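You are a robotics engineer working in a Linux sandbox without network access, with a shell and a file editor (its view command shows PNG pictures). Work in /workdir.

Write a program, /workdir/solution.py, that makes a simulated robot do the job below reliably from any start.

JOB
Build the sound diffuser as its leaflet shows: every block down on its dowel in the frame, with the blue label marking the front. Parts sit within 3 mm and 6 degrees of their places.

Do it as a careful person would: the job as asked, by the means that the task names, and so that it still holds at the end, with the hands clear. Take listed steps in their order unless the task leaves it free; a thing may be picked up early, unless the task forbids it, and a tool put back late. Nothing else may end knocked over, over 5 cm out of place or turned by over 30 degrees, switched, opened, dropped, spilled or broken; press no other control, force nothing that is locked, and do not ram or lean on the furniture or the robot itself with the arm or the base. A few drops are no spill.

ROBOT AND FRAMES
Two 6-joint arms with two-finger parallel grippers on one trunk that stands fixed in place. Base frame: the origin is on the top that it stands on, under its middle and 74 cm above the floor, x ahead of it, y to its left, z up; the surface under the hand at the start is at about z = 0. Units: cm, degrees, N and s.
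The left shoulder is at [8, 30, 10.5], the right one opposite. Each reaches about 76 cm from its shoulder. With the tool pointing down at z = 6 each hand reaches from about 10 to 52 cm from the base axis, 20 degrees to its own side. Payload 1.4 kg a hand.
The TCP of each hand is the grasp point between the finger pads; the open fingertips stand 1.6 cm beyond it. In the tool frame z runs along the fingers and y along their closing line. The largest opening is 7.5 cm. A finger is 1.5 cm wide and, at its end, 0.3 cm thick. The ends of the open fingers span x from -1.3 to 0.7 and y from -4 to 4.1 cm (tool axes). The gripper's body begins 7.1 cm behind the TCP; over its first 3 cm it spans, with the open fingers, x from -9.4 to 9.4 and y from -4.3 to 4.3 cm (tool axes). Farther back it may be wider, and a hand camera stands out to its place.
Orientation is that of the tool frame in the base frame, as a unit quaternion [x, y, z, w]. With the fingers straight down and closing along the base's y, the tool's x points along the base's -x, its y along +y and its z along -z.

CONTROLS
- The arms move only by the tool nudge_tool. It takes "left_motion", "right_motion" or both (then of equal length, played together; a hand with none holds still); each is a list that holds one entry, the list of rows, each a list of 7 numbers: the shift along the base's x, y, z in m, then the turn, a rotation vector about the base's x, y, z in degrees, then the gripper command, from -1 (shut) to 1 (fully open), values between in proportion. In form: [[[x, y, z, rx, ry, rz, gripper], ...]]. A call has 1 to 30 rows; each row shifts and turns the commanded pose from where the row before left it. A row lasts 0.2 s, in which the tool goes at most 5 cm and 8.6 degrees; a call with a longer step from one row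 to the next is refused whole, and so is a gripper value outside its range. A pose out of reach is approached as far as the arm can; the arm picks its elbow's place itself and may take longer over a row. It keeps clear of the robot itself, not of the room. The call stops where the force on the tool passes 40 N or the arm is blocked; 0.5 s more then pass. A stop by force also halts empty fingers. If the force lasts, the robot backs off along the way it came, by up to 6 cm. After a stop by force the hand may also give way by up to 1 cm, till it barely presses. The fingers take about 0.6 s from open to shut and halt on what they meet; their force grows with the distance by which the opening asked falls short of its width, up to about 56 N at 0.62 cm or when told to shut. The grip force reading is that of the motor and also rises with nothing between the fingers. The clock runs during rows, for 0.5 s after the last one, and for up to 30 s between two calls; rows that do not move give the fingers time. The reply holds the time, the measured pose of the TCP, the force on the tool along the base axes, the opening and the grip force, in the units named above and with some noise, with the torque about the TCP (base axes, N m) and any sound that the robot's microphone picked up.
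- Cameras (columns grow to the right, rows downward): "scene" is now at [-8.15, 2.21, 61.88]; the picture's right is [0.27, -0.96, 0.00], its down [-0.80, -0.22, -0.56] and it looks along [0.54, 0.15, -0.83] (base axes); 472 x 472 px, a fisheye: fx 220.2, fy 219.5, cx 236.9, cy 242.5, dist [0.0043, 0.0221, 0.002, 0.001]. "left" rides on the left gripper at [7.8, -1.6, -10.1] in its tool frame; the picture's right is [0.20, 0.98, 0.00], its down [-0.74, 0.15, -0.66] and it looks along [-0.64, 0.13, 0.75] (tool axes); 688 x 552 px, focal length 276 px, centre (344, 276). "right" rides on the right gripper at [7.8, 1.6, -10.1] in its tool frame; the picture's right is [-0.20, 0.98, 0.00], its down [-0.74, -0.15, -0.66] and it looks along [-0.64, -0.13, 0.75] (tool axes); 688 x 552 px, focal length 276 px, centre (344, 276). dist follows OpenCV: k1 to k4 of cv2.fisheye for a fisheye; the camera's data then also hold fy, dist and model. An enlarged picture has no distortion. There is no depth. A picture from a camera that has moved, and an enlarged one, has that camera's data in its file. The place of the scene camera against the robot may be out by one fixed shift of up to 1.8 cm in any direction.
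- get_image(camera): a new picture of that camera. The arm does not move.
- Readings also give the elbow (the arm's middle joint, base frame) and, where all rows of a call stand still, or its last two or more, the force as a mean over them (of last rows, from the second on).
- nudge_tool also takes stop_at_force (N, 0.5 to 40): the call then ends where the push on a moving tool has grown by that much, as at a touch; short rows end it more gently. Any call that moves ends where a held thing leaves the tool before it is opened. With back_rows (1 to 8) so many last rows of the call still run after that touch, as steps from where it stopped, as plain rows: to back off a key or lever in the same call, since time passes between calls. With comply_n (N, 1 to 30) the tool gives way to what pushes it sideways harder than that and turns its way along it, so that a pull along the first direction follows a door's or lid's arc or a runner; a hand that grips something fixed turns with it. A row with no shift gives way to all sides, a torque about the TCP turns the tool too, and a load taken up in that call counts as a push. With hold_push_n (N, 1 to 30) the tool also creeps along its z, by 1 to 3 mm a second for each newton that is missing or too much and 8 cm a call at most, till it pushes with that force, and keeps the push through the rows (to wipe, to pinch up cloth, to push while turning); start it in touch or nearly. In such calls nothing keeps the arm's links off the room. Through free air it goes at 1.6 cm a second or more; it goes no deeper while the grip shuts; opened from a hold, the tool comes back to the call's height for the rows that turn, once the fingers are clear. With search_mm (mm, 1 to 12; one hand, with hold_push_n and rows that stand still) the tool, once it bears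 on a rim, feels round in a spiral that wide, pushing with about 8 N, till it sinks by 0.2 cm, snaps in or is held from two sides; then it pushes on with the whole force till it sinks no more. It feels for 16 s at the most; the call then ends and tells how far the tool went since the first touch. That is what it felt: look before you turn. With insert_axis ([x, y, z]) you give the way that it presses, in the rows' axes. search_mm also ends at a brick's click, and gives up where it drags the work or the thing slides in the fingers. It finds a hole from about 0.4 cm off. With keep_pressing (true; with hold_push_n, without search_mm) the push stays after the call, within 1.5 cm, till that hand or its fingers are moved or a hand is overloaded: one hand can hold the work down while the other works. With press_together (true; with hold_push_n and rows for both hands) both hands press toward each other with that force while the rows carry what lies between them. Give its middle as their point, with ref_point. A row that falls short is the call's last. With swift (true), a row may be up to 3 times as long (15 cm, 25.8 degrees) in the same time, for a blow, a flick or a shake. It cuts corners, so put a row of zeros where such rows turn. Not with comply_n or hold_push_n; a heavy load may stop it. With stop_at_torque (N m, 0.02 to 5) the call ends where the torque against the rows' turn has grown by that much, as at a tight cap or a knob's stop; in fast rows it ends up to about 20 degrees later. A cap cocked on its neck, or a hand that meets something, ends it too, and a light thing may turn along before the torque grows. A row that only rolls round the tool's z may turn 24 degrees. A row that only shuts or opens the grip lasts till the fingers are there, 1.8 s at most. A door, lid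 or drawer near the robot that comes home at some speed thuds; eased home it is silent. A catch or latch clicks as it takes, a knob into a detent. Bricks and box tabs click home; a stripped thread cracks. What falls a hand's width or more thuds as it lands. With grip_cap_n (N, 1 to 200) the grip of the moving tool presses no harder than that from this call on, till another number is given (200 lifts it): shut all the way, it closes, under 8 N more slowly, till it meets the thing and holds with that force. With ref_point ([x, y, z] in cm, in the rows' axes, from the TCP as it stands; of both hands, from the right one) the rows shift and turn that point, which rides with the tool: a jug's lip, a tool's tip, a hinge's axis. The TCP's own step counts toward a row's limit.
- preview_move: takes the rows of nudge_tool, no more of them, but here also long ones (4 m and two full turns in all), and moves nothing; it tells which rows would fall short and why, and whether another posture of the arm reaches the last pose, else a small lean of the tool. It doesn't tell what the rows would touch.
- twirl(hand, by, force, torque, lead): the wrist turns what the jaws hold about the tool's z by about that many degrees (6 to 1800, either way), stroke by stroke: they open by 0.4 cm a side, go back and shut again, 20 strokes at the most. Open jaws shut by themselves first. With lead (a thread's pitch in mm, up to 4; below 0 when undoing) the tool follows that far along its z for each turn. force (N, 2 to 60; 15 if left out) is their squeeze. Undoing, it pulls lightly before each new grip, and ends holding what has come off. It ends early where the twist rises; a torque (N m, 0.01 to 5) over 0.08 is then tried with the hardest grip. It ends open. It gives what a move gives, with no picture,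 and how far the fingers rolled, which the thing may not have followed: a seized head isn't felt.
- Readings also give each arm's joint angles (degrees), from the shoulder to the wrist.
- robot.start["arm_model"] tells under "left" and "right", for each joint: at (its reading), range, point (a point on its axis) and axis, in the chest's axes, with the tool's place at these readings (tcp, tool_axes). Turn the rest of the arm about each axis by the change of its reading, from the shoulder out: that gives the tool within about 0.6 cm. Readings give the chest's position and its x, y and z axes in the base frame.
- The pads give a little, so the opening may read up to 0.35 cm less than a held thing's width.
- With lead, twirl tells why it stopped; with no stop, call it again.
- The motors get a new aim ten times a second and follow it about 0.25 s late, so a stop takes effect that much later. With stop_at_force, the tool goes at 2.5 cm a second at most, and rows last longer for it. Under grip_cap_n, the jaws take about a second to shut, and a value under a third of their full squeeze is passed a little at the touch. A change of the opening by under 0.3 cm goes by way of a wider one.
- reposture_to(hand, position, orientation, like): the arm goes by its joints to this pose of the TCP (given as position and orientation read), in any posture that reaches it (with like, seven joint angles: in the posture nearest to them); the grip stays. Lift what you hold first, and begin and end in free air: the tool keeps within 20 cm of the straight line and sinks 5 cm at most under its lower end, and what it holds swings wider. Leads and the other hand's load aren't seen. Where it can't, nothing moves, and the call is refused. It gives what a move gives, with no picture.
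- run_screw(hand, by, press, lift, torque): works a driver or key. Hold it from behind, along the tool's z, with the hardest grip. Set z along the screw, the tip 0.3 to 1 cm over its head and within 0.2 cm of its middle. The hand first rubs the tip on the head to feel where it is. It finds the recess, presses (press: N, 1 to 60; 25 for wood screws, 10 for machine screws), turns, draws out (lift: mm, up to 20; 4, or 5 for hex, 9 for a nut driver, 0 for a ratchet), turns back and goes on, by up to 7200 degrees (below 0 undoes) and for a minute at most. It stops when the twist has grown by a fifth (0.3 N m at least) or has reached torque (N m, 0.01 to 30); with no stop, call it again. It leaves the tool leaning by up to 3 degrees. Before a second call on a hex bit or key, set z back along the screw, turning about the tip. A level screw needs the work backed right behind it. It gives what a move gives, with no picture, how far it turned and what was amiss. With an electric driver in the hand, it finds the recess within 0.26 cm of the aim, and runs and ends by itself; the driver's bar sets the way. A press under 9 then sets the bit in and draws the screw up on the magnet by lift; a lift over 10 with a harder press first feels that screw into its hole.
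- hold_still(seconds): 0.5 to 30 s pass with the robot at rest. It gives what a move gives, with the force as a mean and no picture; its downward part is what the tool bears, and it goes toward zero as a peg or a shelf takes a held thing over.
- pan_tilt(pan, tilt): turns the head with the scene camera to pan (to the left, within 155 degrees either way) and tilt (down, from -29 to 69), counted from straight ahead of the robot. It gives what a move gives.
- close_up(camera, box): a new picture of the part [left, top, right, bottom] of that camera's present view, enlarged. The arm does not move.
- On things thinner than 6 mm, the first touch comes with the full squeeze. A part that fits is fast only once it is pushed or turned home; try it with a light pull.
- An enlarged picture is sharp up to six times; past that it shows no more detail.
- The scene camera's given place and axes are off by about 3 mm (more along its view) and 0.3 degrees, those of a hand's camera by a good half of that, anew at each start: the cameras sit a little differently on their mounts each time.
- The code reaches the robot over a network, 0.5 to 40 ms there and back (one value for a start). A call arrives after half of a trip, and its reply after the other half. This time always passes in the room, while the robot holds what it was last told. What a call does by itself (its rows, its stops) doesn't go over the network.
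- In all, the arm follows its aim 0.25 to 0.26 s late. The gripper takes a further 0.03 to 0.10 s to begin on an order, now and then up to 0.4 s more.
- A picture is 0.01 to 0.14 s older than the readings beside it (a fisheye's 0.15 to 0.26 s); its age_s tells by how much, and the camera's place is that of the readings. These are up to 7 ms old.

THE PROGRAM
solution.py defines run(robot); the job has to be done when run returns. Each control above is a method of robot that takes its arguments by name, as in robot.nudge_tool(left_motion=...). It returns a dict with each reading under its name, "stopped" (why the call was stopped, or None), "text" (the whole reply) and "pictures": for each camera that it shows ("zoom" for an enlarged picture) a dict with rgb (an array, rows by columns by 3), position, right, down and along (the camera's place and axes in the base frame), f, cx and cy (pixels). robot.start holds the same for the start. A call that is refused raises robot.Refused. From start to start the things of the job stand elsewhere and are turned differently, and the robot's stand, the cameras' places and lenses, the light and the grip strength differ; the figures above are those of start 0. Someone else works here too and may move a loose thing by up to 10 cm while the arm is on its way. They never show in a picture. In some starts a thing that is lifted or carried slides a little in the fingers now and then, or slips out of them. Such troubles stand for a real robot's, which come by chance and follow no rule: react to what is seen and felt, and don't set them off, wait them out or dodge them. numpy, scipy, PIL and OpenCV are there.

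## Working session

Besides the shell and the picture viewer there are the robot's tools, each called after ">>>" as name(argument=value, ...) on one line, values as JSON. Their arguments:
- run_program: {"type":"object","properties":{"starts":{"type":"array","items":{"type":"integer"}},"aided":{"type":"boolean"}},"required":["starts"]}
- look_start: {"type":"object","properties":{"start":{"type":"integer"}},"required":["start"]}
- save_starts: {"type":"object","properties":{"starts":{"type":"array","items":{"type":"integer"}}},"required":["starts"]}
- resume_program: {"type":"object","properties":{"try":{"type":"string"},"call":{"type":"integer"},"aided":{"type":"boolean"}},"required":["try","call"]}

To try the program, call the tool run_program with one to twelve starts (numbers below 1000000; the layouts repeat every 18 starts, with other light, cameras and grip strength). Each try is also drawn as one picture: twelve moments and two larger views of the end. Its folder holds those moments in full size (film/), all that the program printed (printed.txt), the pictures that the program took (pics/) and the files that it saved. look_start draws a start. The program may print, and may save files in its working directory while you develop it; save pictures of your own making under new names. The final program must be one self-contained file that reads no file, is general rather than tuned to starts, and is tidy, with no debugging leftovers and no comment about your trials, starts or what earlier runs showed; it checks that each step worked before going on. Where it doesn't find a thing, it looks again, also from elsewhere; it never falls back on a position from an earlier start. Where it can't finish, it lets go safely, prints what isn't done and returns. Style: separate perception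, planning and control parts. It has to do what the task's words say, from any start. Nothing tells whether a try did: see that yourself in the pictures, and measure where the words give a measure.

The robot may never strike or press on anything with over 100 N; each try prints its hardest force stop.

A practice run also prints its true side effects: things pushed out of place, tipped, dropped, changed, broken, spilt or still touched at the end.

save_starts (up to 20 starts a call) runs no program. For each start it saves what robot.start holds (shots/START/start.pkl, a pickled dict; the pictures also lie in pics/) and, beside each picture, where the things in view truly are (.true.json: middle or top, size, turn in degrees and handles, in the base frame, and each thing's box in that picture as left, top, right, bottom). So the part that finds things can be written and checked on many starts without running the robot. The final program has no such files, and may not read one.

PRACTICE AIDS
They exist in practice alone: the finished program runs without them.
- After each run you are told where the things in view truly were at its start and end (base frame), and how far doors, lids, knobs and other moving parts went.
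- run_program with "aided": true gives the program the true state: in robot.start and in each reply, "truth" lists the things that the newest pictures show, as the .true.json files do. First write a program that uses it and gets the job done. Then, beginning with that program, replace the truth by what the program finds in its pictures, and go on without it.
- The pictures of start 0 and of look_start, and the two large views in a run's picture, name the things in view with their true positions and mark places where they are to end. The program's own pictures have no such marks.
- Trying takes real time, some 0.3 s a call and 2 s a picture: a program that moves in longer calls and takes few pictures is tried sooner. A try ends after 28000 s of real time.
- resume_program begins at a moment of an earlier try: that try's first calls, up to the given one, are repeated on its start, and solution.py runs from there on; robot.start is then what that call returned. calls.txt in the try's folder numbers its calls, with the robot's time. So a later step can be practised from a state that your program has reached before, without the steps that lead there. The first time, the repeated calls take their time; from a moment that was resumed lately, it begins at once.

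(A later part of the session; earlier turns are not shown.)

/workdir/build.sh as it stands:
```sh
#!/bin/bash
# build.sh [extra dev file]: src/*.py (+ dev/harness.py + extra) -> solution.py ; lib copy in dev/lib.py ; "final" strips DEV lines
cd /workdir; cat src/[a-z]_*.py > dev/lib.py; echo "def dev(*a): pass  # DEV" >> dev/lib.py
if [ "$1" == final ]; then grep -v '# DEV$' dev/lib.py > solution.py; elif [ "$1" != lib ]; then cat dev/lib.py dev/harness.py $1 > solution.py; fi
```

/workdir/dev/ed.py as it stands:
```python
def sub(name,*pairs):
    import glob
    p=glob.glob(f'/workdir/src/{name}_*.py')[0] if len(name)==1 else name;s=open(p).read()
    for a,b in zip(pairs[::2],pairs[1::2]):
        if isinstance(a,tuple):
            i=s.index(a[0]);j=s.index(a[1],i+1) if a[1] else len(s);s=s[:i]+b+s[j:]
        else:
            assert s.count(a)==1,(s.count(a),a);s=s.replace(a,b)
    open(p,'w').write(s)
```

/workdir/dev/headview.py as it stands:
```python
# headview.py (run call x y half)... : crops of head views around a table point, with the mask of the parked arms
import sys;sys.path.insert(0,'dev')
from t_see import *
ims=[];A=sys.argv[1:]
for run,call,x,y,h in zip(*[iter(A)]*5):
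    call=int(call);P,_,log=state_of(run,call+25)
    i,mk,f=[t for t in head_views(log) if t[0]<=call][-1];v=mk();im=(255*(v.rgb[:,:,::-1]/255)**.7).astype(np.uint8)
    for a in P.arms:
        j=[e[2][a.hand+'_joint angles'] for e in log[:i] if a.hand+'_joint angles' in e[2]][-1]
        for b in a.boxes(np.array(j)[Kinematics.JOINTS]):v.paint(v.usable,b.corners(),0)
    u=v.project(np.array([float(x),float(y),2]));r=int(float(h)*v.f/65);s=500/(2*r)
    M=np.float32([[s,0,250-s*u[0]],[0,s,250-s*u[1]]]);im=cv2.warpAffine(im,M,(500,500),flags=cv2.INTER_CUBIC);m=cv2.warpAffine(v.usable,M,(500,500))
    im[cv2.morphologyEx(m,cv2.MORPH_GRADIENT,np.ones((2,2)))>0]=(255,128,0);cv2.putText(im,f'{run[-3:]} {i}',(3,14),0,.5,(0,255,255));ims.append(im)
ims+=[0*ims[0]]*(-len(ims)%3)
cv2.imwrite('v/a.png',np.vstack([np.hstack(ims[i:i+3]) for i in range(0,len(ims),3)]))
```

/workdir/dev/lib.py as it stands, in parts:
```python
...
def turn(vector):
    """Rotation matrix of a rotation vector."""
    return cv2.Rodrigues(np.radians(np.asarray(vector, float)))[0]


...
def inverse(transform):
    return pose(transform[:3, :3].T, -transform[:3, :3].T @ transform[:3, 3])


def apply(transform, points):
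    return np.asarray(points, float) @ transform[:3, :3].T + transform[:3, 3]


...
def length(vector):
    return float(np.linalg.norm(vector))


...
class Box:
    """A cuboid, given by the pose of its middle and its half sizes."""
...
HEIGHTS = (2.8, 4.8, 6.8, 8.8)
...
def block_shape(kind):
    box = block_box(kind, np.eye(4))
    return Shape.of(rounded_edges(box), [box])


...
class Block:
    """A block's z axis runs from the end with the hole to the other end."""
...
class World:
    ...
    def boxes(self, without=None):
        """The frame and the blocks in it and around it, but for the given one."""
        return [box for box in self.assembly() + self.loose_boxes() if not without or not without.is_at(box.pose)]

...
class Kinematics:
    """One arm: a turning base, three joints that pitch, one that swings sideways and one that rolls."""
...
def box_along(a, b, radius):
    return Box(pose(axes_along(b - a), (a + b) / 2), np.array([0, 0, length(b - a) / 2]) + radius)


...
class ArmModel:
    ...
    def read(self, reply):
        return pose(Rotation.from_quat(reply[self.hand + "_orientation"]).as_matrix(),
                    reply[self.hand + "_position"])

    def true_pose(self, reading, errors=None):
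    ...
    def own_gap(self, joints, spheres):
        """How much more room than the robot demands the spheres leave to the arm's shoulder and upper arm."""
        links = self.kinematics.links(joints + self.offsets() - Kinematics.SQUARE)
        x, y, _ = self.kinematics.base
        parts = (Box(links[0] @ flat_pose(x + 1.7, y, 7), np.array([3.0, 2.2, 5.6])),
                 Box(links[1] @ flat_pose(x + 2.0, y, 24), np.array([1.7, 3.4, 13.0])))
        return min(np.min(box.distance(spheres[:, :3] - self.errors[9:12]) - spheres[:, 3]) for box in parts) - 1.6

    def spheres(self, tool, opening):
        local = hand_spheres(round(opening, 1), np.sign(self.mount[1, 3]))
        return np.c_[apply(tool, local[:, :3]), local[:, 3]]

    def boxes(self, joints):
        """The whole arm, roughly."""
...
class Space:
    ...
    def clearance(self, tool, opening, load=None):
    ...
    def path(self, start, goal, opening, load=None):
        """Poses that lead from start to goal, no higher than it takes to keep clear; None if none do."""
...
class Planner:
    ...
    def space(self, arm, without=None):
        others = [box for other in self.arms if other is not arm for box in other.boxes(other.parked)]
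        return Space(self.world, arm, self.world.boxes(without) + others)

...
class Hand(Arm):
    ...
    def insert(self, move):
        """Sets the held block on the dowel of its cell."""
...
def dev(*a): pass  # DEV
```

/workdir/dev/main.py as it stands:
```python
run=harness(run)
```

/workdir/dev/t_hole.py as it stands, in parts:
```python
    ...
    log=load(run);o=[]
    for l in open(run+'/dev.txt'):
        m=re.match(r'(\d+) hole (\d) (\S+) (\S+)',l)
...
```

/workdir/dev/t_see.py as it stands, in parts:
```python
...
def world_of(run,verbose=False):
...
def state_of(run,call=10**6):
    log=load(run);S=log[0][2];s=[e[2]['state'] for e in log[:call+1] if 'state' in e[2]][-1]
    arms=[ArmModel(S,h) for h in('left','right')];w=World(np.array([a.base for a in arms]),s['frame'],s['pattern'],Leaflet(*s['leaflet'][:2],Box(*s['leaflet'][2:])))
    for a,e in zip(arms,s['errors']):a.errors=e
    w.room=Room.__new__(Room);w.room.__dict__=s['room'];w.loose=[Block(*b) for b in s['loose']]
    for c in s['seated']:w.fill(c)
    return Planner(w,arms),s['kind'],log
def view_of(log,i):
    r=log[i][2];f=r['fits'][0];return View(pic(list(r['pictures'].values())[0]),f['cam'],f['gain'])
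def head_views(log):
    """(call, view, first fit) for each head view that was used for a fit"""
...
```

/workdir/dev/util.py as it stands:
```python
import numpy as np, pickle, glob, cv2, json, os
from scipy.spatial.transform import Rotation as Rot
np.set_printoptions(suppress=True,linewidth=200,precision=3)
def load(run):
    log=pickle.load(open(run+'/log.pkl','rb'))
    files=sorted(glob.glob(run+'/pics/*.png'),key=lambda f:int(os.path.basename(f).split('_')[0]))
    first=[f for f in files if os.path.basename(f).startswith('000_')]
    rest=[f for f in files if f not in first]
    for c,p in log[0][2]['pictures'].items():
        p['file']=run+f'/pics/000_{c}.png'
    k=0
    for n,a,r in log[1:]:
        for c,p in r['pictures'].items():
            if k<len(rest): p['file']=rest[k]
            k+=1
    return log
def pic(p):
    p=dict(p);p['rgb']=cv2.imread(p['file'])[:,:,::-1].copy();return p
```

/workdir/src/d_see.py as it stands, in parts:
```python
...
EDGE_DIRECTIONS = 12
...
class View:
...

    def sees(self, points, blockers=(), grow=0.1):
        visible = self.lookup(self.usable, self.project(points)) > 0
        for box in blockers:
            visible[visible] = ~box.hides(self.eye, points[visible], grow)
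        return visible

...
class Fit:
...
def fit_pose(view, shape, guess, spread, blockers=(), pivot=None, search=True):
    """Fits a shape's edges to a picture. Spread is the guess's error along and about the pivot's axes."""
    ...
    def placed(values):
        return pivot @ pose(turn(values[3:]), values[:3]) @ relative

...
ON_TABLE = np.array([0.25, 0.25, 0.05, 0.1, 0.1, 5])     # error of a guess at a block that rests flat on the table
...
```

View /workdir/v/a.png

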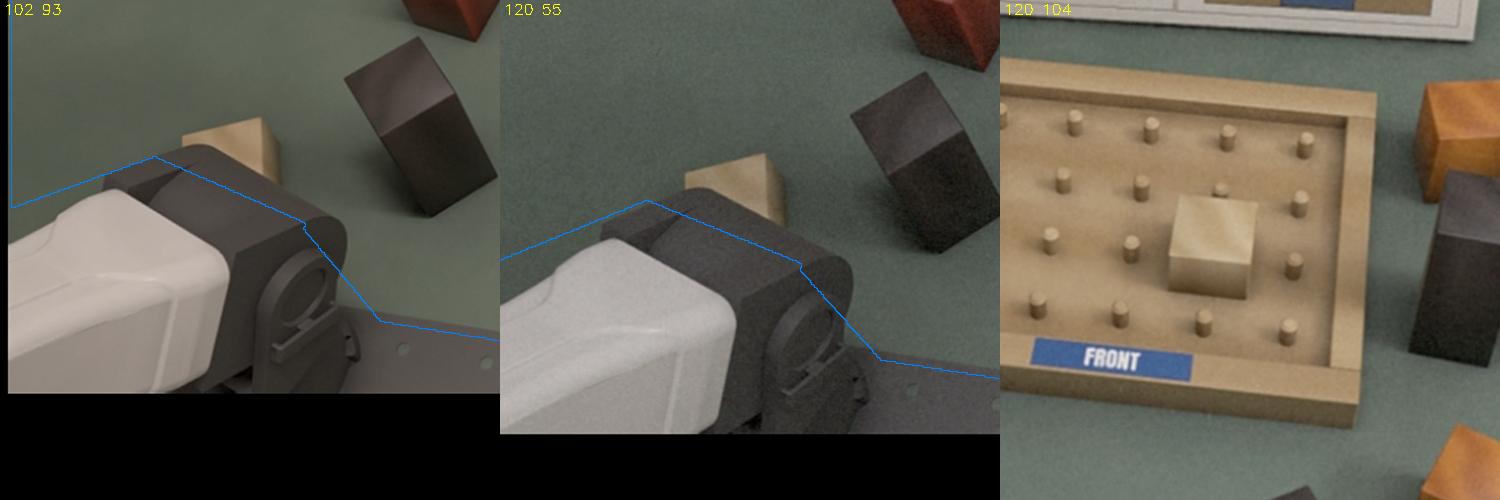

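```bash
cd /workdir; PYTHONPATH=dev python3 - <<'E'
from ed import sub
sub('d','''    matched: np.ndarray     # which of them lie on an edge of the picture
''','''    normals: np.ndarray     # of their edges, in the picture
    matched: np.ndarray     # which of them lie on an edge of the picture
''','''        return self.matched.sum() / max(self.count, 1)
''','''        return self.matched.sum() / max(self.count, 1)

    @property
    def weakest_support(self):
        """The support among the edges of that direction in the picture which has least."""
        angles = np.arange(EDGE_DIRECTIONS) * np.pi / EDGE_DIRECTIONS
        weights = (self.normals @ [np.cos(angles), np.sin(angles)]) ** 2
        return np.min((self.matched @ weights + 1) / (weights.sum(axis=0) + 1))
''','''Fit(guess, np.zeros((0, 3)), np.zeros(0, bool))''','''Fit(guess, np.zeros((0, 3)), np.zeros((0, 2)), np.zeros(0, bool))''',
'''apply(placed(state), points), match > 0.22)''','''apply(placed(state), points), normals, match > 0.22)''')
sub('c','''                box_along(shoulder + 0.6 * offset, elbow, 3.6), box_along(elbow + offset, end, 4.2),
''','''                box_along(shoulder, elbow, 3.6), box_along(elbow + offset, end, 4.2),
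''')
E
./build.sh lib
cat > /tmp/t4.py <<'E'
import sys;sys.path.insert(0,'dev')
from t_see import *
import re
H=[];A=[]
for run in sys.argv[1:]:
    log=load(run)
    try:
        w,S=world_of(run);v=w.room.view
        for b in w.loose:
            f=fit_pose(v,block_shape(b.kind),b.pose,ON_TABLE,w.boxes(b));H.append((f.support,f.weakest_support))
    except Exception as e:print(run,e)
    L=open(run+'/dev.txt').read().splitlines();hv=list(head_views(log))
    for n,l in enumerate(L):
        t=l.split()
        if len(t)>2 and t[1]=='aim':
            i=int(t[0]);f=log[i][2]['fits'][0];v=view_of(log,i);k=HEIGHTS.index(round(2*f['boxes'][0][1][2],1))
            g=fit_pose(v,block_shape(k),f['pose'],f['spread'],[Box(*b) for b in f['blockers']],search=False);A.append((g.support,g.weakest_support))
            if g.support-g.weakest_support>.25:print('aim',run[-3:],l[:40],round(g.support,2),round(g.weakest_support,2))
        m=re.match(r'(\d+) fallen \[\((\d), \[(.*?)\], (\d+), ([\d.-]+)',l)
        if m and float(m[5])>.45:
            i=int(m[1]);c=np.array(eval(m[3]));h=[t for t in hv if t[0]==i]
            if not h:continue
            f=max([f for f in log[i][2]['fits'] if length(f['pose'][:3,3]-c)<.1],key=lambda f:f['support'],default=None)
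            if f is None:continue
            P,_,_=state_of(run,i+1);b=Block(int(m[2]),f['pose'])
            g=fit_pose(h[0][1](),block_shape(b.kind),f['pose'],f['spread'],P.world.boxes(b),search=False)
            print('fallen',run[-3:],m[0],round(g.support,2),round(g.weakest_support,2))
for X in H,A:
    X=np.array(X);print(len(X),np.percentile(X[:,0]-X[:,1],[50,90,99,100]),np.percentile(X[:,1],[0,1,10,50]))
E
(timeout 550 python3 /tmp/t4.py runs/017_start{102,110,120,107,118,115} > /tmp/a1 &  timeout 550 python3 /tmp/t4.py runs/017_start{103,105} runs/015_start{12,14,35,4,5} runs/016_start{35,2} >/tmp/a2; wait); cat /tmp/a1 /tmp/a2;python3 dev/headview.py runs/017_start102 93 12 33 12 runs/017_start120 55 10 -30 16 runs/017_start120 55 10 30 16
```

```text
fallen 102 795 fallen [(2, [41.1, 34.9, 1.9], 90, 0.93 0.93 0.92
fallen 102 910 fallen [(3, [49.3, 37.9, 1.8], 90, 0.92 0.92 0.83
fallen 110 772 fallen [(2, [32.7, 31.9, 1.9], 90, 0.97 0.97 0.95
fallen 120 104 fallen [(0, [40.1, -0.1, 4.6], 50, 0.68 0.73 0.31
aim 120 106 aim 0.5 [-0.06 -0.05  0.21 -1.17 -0. 0.54 0.25
fallen 120 847 fallen [(2, [25.7, -18.9, 1.9], 90, 0.97 0.96 0.93
fallen 107 56 fallen [(0, [27.1, 2.9, 2.7], 0, 0.78 0.84 0.77
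fallen 118 106 fallen [(0, [31.3, 10.8, 3.8], 81, 0.78 0.86 0.7
fallen 118 150 fallen [(0, [10.9, 10.7, 1.9], 90, 0.83 0.84 0.76
117 [0.03 0.13 0.16 0.17] [0.57 0.58 0.65 0.85]
164 [0.01 0.12 0.2  0.29] [0.13 0.21 0.77 0.96]
aim t12 124 aim 0.4 [-0.03  0.59  0.18  0.92  2. 0.69 0.32Traceback (most recent call last):
  File "/tmp/t4.py", line 21, in <module>
    i=int(m[1]);c=np.array(eval(m[3]));h=[t for t in hv if t[0]==i]
                           ~~~~^^^^^^
  File "<string>", line 1
    40.7, 0.0, 3.9], 4, np.float64(0.61)), (0, [42.7, 0.4, 1.4
                  ^
SyntaxError: unmatched ']'
```

View /workdir/v/a.png

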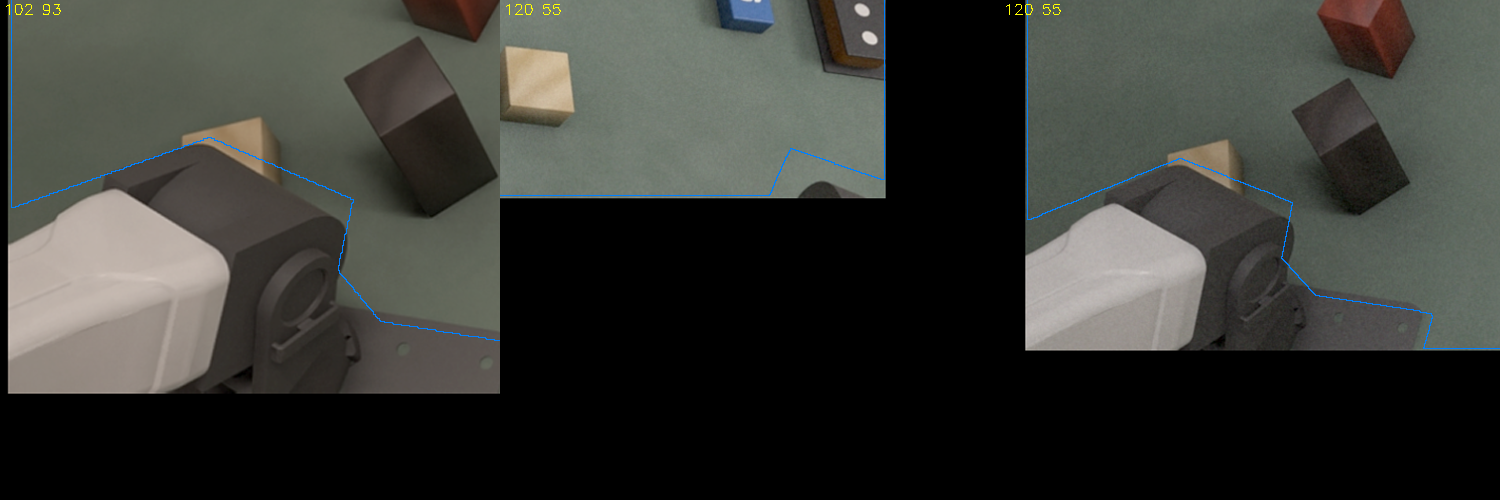

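```bash
cd /workdir; PYTHONPATH=dev python3 - <<'E'
from ed import sub
sub('d','''    return block, fit.support * min(1.0, colour / 0.85) * fit.count / (fit.count + 8)
''','''    support = min(fit.support, fit.weakest_support + 0.17)
    return block, support * min(1.0, colour / 0.85) * fit.count / (fit.count + 8)
''')
E
./build.sh lib; awk '$1>=100 && $1<=150' runs/017_start118/dev.txt | grep -vE 'sink|  frame|FOOT|held' | cut -c1-150 | head -20;  awk '$1>=265 && $1<=350' runs/017_start107/dev.txt | grep -vE 'sink|  frame|FOOT|held' | cut -c1-150 | head -40; python3 dev/show.py runs/017_start118 2 0.55 108 137; cp v/a.png v/b.png;  python3 dev/show.py runs/017_start107 2 0.55 287 333; python3 -c "
import cv2,numpy as np;cv2.imwrite('v/a.png',np.hstack([cv2.imread('v/b.png'),cv2.imread('v/a.png')]))"
```

```text
106 fallen [(0, [31.3, 10.8, 3.8], 81, 0.78, 0.0), (0, [31.2, 10.7, 4.0], 72, 0.78, 0.0), (0, [31.3, 10.8, 3.8], 82, 0.78, 0.0)]
106 STEP Move left cream [31.29 10.83  3.83] 81 None cost 3.7 tilt 57 z 4.7
108 aim 0.63 [ 0.16 -0.05 -0.21  6.42  4.07  2.04]
108 hole 0 0.0 None
113 at 0.13 [ 0.08 -0.11 -0.04 -0.05  0.08  0.62] [ 0.   -0.04 -0.17  0.08  0.26  0.8 ]
114 closed 3.71
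132 frame 0.87 [ 0.42 -0.27  0.7 ]
134 STEP Move left cream [10.  10.   1.4] 0 (2, 2) cost 2.2 tilt 15 z 2.6
137 aim 0.44 [ 0.73 -0.56  0.74 -1.09 -0.7   0.52]
137 SETBACK the block is not where it was
142 frame 0.87 [0.02 0.02 0.  ]
150 fallen [(0, [31.5, 2.1, 4.4], 92, 0.25, 0.38), (0, [34.0, 2.2, 3.9], 77, 0.15, 0.39), (0, [26.5, 17.1, 4.4], 69, 0.07, 0.67)]
150 fallen [(0, [10.9, 10.7, 1.9], 90, 0.83, 0.0), (0, [10.9, 10.7, 1.9], 90, 0.83, 0.0), (0, [10.9, 10.7, 1.9], 90, 0.83, 0.0)]
150 STEP Move right cream [ 43.61 -25.85   1.39] 0 (1, 3) cost 2.5 tilt 15 z 2.6
266 frame 0.84 [-0.    0.01 -0.  ]
267 STEP Push right cream [ 14.03 -28.3    1.4 ] 0 0 cost 8.2 tilt 48 z 2.0
270 aim 0.9 [-0.17 -0.18  0.18 -0.17  0.7   0.16]
270 hole 0 None None
278 frame 0.84 [-0.   -0.01  0.  ]
279 lost 0 [ 13.16 -23.38   1.4 ] 0.04 0.48 0.94
285 STEP Push right cream [ 12.06 -24.82   1.39] 0 0 cost 7.6 tilt 36 z 2.1
288 aim 0.84 [-0.22 -0.46  0.22 -1.12  1.    0.25]
288 hole 0 -0.1 None
297 frame 0.84 [ 0. -0. -0.]
298 STEP Move right black [ 15.29 -11.99   4.38] 0 None cost 1.1 tilt 8 z 8.1
301 aim 0.82 [ 0.18 -0.02  0.1  -0.22 -0.26  0.43]
301 hole 3 0.2 None
307 at 0.86 [ 0.03  0.01  0.06 -0.04  0.33  0.83] [ 0.04 -0.1   0.03 -0.21  0.13  0.86]
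308 closed 3.69
321 frame 0.84 [-0.  0. -0.]
322 STEP Move right cream [  9.56 -20.49   1.39] 0 None cost 2.5 tilt 24 z 2.0
324 ODD {'right hand out of reach, approached as far as the arm can': "row 3 (row 3: the arm would meet the robot's body; short by 0.8 cm and 2.0 degr
324 SETBACK the right arm was stopped on its way
329 frame 0.84 [-0. -0.  0.]
330 STEP Move left cream [  9.56 -20.49   1.39] 0 None cost 4.6 tilt 48 z 2.7
333 aim 0.1 [ 0.93  0.55 -0.26 -0.22  0.46  0.88]
333 SETBACK the block is not where it was
338 frame 0.83 [-0. -0.  0.]
338 seat (0, 0) 0.41 [-0.1  -0.51]
345 STEP Move right cream [ 10.15 -20.97   1.4 ] 0 None cost 3.1 tilt 8 z 2.1
347 ODD {'right hand out of reach, approached as far as the arm can': "row 1 (row 1: the arm would meet the robot's body; short by 0.6 cm and 0.0 degr
347 SETBACK the right arm was stopped on its way
```

View /workdir/v/a.png

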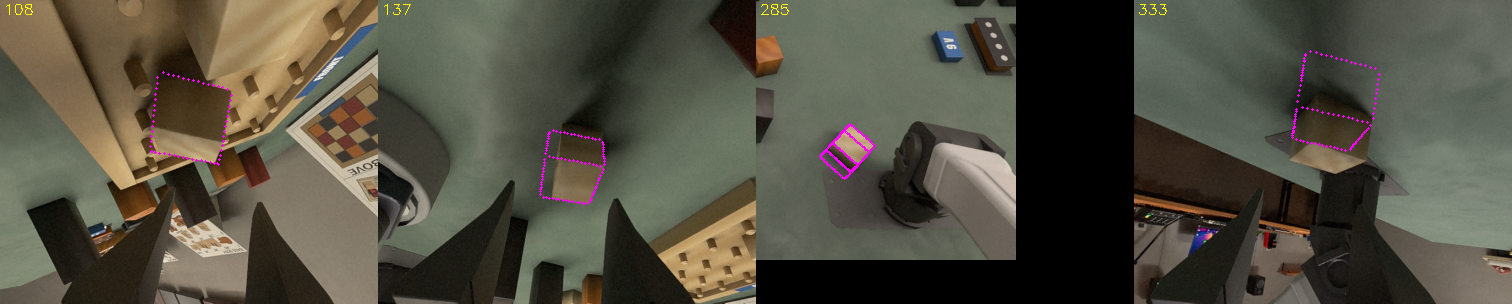

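```bash
cd /workdir; awk '$1>=347 && $1<=450' runs/017_start107/dev.txt | grep -E 'STEP|SETB|aim' | cut -c1-150 | head -8; grep -h 'would meet' runs/01[1-7]_*/dev.txt | cut -c1-190 | sed 's/out of reach, approached as far as the arm can//' | head -20
cat > /tmp/t5.py <<'E'
import sys,glob;sys.path.insert(0,'dev')
from t_see import *
for run in sorted(glob.glob('runs/01[3-7]_*')):
  for l in open(run+'/dev.txt'):
    if 'would meet' in l:
        i=int(l.split()[0]);P,_,log=state_of(run,max(i,70));hand='left' if "'left hand" in l else 'right';a=[a for a in P.arms if a.hand==hand][0]
        r=log[i][2];tool=a.true_pose(a.read(r));j=np.array(r[hand+'_joint angles'])[Kinematics.JOINTS];sp=a.spheres(tool,r[hand+'_opening'])
        g=[a.own_gap(j,s[None]) for s in sp];k=np.argmin(g)
        print(run[5:],i,hand,j,'own gap',round(min(g),2),'sphere',apply(inverse(tool),sp[k,:3]),'at',turn([0,0,-j[0]])@(sp[k,:3]-a.base),'clear',round(P.space(a).clearance(tool,r[hand+'_opening']),2),a.errors[:6])
E
python3 /tmp/t5.py
```

```text
347 SETBACK the right arm was stopped on its way
353 STEP Move left cream [ 10.15 -20.97   1.4 ] 0 None cost 4.1 tilt 24 z 2.9
356 aim 0.82 [-0.53  0.16  0.19  0.42 -0.73 -0.1 ]
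380 STEP Move left cream [24.13 29.28  1.39] 0 (0, 0) cost 4.5 tilt 5 z 2.9
383 aim 0.91 [-0.11  0.81 -0.35  0.71  0.29 -0.02]
412 STEP Move left orange [40.91 17.3   2.38] 0 (4, 0) cost 1.7 tilt 15 z 4.1
414 aim 0.93 [ 0.17  0.25 -0.31  0.41  0.21 -0.16]
448 STEP Move right orange [ 24.89 -15.04   2.38] 0 (3, 3) cost 1.7 tilt 10 z 4.6
12 ODD {'left hand would fall short': "row 6, 7 (row 6: the arm would meet the robot's body; short by 2.2 cm and 24.0 degrees; no clear posture reaches the last pose from here)"}
15 ODD {'left hand would fall short': "row 7 (row 7: the arm would meet the robot's body; short by 1.2 cm and 13.0 degrees; no clear posture reaches the last pose from here; it does with the
16 ODD {'left hand would fall short': "row 7 (row 7: the arm would meet the robot's body; short by 1.4 cm and 9.0 degrees; no clear posture reaches the last pose from here; it does with the 
17 ODD {'left hand would fall short': "row 7 (row 7: the arm would meet the robot's body; short by 1.3 cm and 3.0 degrees; no clear posture reaches the last pose from here)"}
19 ODD {'left hand would fall short': "row 7 (row 7: the arm would meet the robot's body; short by 0.7 cm and 1.0 degrees; no clear posture reaches the last pose from here; it does with the 
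20 ODD {'left hand would fall short': "row 7 (row 7: the arm would meet the robot's body; short by 0.8 cm and 7.0 degrees; no clear posture reaches the last pose from here)"}
22 ODD {'left hand would fall short': "row 7 (row 7: the arm would meet the robot's body; short by 2.2 cm and 1.0 degrees; no clear posture reaches the last pose from here)"}
23 ODD {'left hand would fall short': "row 6, 7 (row 6: the arm would meet the robot's body; short by 0.9 cm and 3.0 degrees; no clear posture reaches the last pose from here)"}
24 ODD {'left hand would fall short': "row 7 (row 7: the arm would meet the robot's body; short by 1.4 cm and 2.0 degrees; no clear posture reaches the last pose from here; it does with the 
26 ODD {'left hand would fall short': "row 6, 7 (row 6: the arm would meet the robot's body; short by 0.8 cm and 11.0 degrees; no clear posture reaches the last pose from here)"}
27 ODD {'left hand would fall short': "row 7 (row 7: the arm would meet the robot's body; short by 2.2 cm and 10.0 degrees; no clear posture reaches the last pose from here; it does with the
29 ODD {'left hand would fall short': "row 6, 7 (row 6: the arm would meet the robot's body; short by 1.2 cm and 2.0 degrees; no clear posture reaches the last pose from here)"}
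30 ODD {'left hand would fall short': "row 7 (row 7: the arm would meet the robot's body; short by 1.4 cm and 3.0 degrees; no clear posture reaches the last pose from here)"}
32 ODD {'left hand would fall short': "row 7 (row 7: the arm would meet the robot's body; short by 2.4 cm and 15.0 degrees; no clear posture reaches the last pose from here)"}
33 ODD {'left hand would fall short': "row 7 (row 7: the arm would meet the robot's body; short by 1.5 cm and 10.0 degrees; no clear posture reaches the last pose from here)"}
36 ODD {'left hand would fall short': "row 7 (row 7: the arm would meet the robot's body; short by 1.0 cm and 7.0 degrees; no clear posture reaches the last pose from here; it does with the 
37 ODD {'left hand would fall short': "row 7 (row 7: the arm would meet the robot's body; short by 0.4 cm and 3.0 degrees; no clear posture reaches the last pose from here; it does with the 
39 ODD {'left hand would fall short': "row 6, 7 (row 6: the arm would meet the robot's body; short by 1.8 cm and 8.0 degrees; no clear posture reaches the last pose from here)"}
40 ODD {'left hand would fall short': "row 7 (row 7: the arm would meet the robot's body; short by 1.2 cm and 13.0 degrees; no clear posture reaches the last pose from here; it does with the
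41 ODD {'left hand would fall short': "row 6, 7 (row 6: the arm would meet the robot's body; short by 2.0 cm and 16.0 degrees; no clear posture reaches the last pose from here)"}
017_start107 324 right [ 57.1  -5.4 128.8  75.7  80.8  17.8] own gap 1.36 sphere [  8.5    1.75 -11.  ] at [ 7.63  5.66 21.22] clear 3.17 [ 0.34  0.2   0.09  1.78  0.73 -3.51]
017_start107 347 right [ 54.5 -23.2 135.1  71.9  85.6  31.4] own gap 0.5 sphere [ 1.  -5.4 -4.6] at [ 7.36 -1.43 12.45] clear 1.51 [ 0.34  0.2   0.09  1.78  0.73 -3.51]
017_start110 743 right [ 74.9  47.2  49.6  33.6  59.2 -23.5] own gap 23.58 sphere [ -4.4  -0.  -17. ] at [51.87 -0.19 26.12] clear 0.06 [ 0.01  0.33  0.56  0.33 -0.6  -0.9 ]
```

```bash
cd /workdir; ./build.sh dev/main.py; python3 -c "import solution"; head -c 1500 dev/t_plan2.py
```

```text
import sys;sys.path.insert(0,'dev')
from t_plan import *
from multiprocessing import Pool
cv2.setNumThreads(1)
def one(run):
    try:
        p,kind,log=state_of(run,70);w=p.world;S=log[0][2]
    except Exception:w,S=world_of(run)
    if not w.pattern:w.pattern={(i,3-j):'corb'.index(c) for j,row in enumerate('rcbob/obcrc/borcr/crobo'.split('/')) for i,c in enumerate(row)}
    import io,contextlib
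    f=io.StringIO()
    with contextlib.redirect_stdout(f):simulate(w,S)
    return run+' '+' '.join(x for x in f.getvalue().split() if '>>' in x or '!' in x or '/' not in x or int(x.split('/')[-1])>6)
for o in Pool(2).imap(one,sys.argv[1:]):print(o)
```

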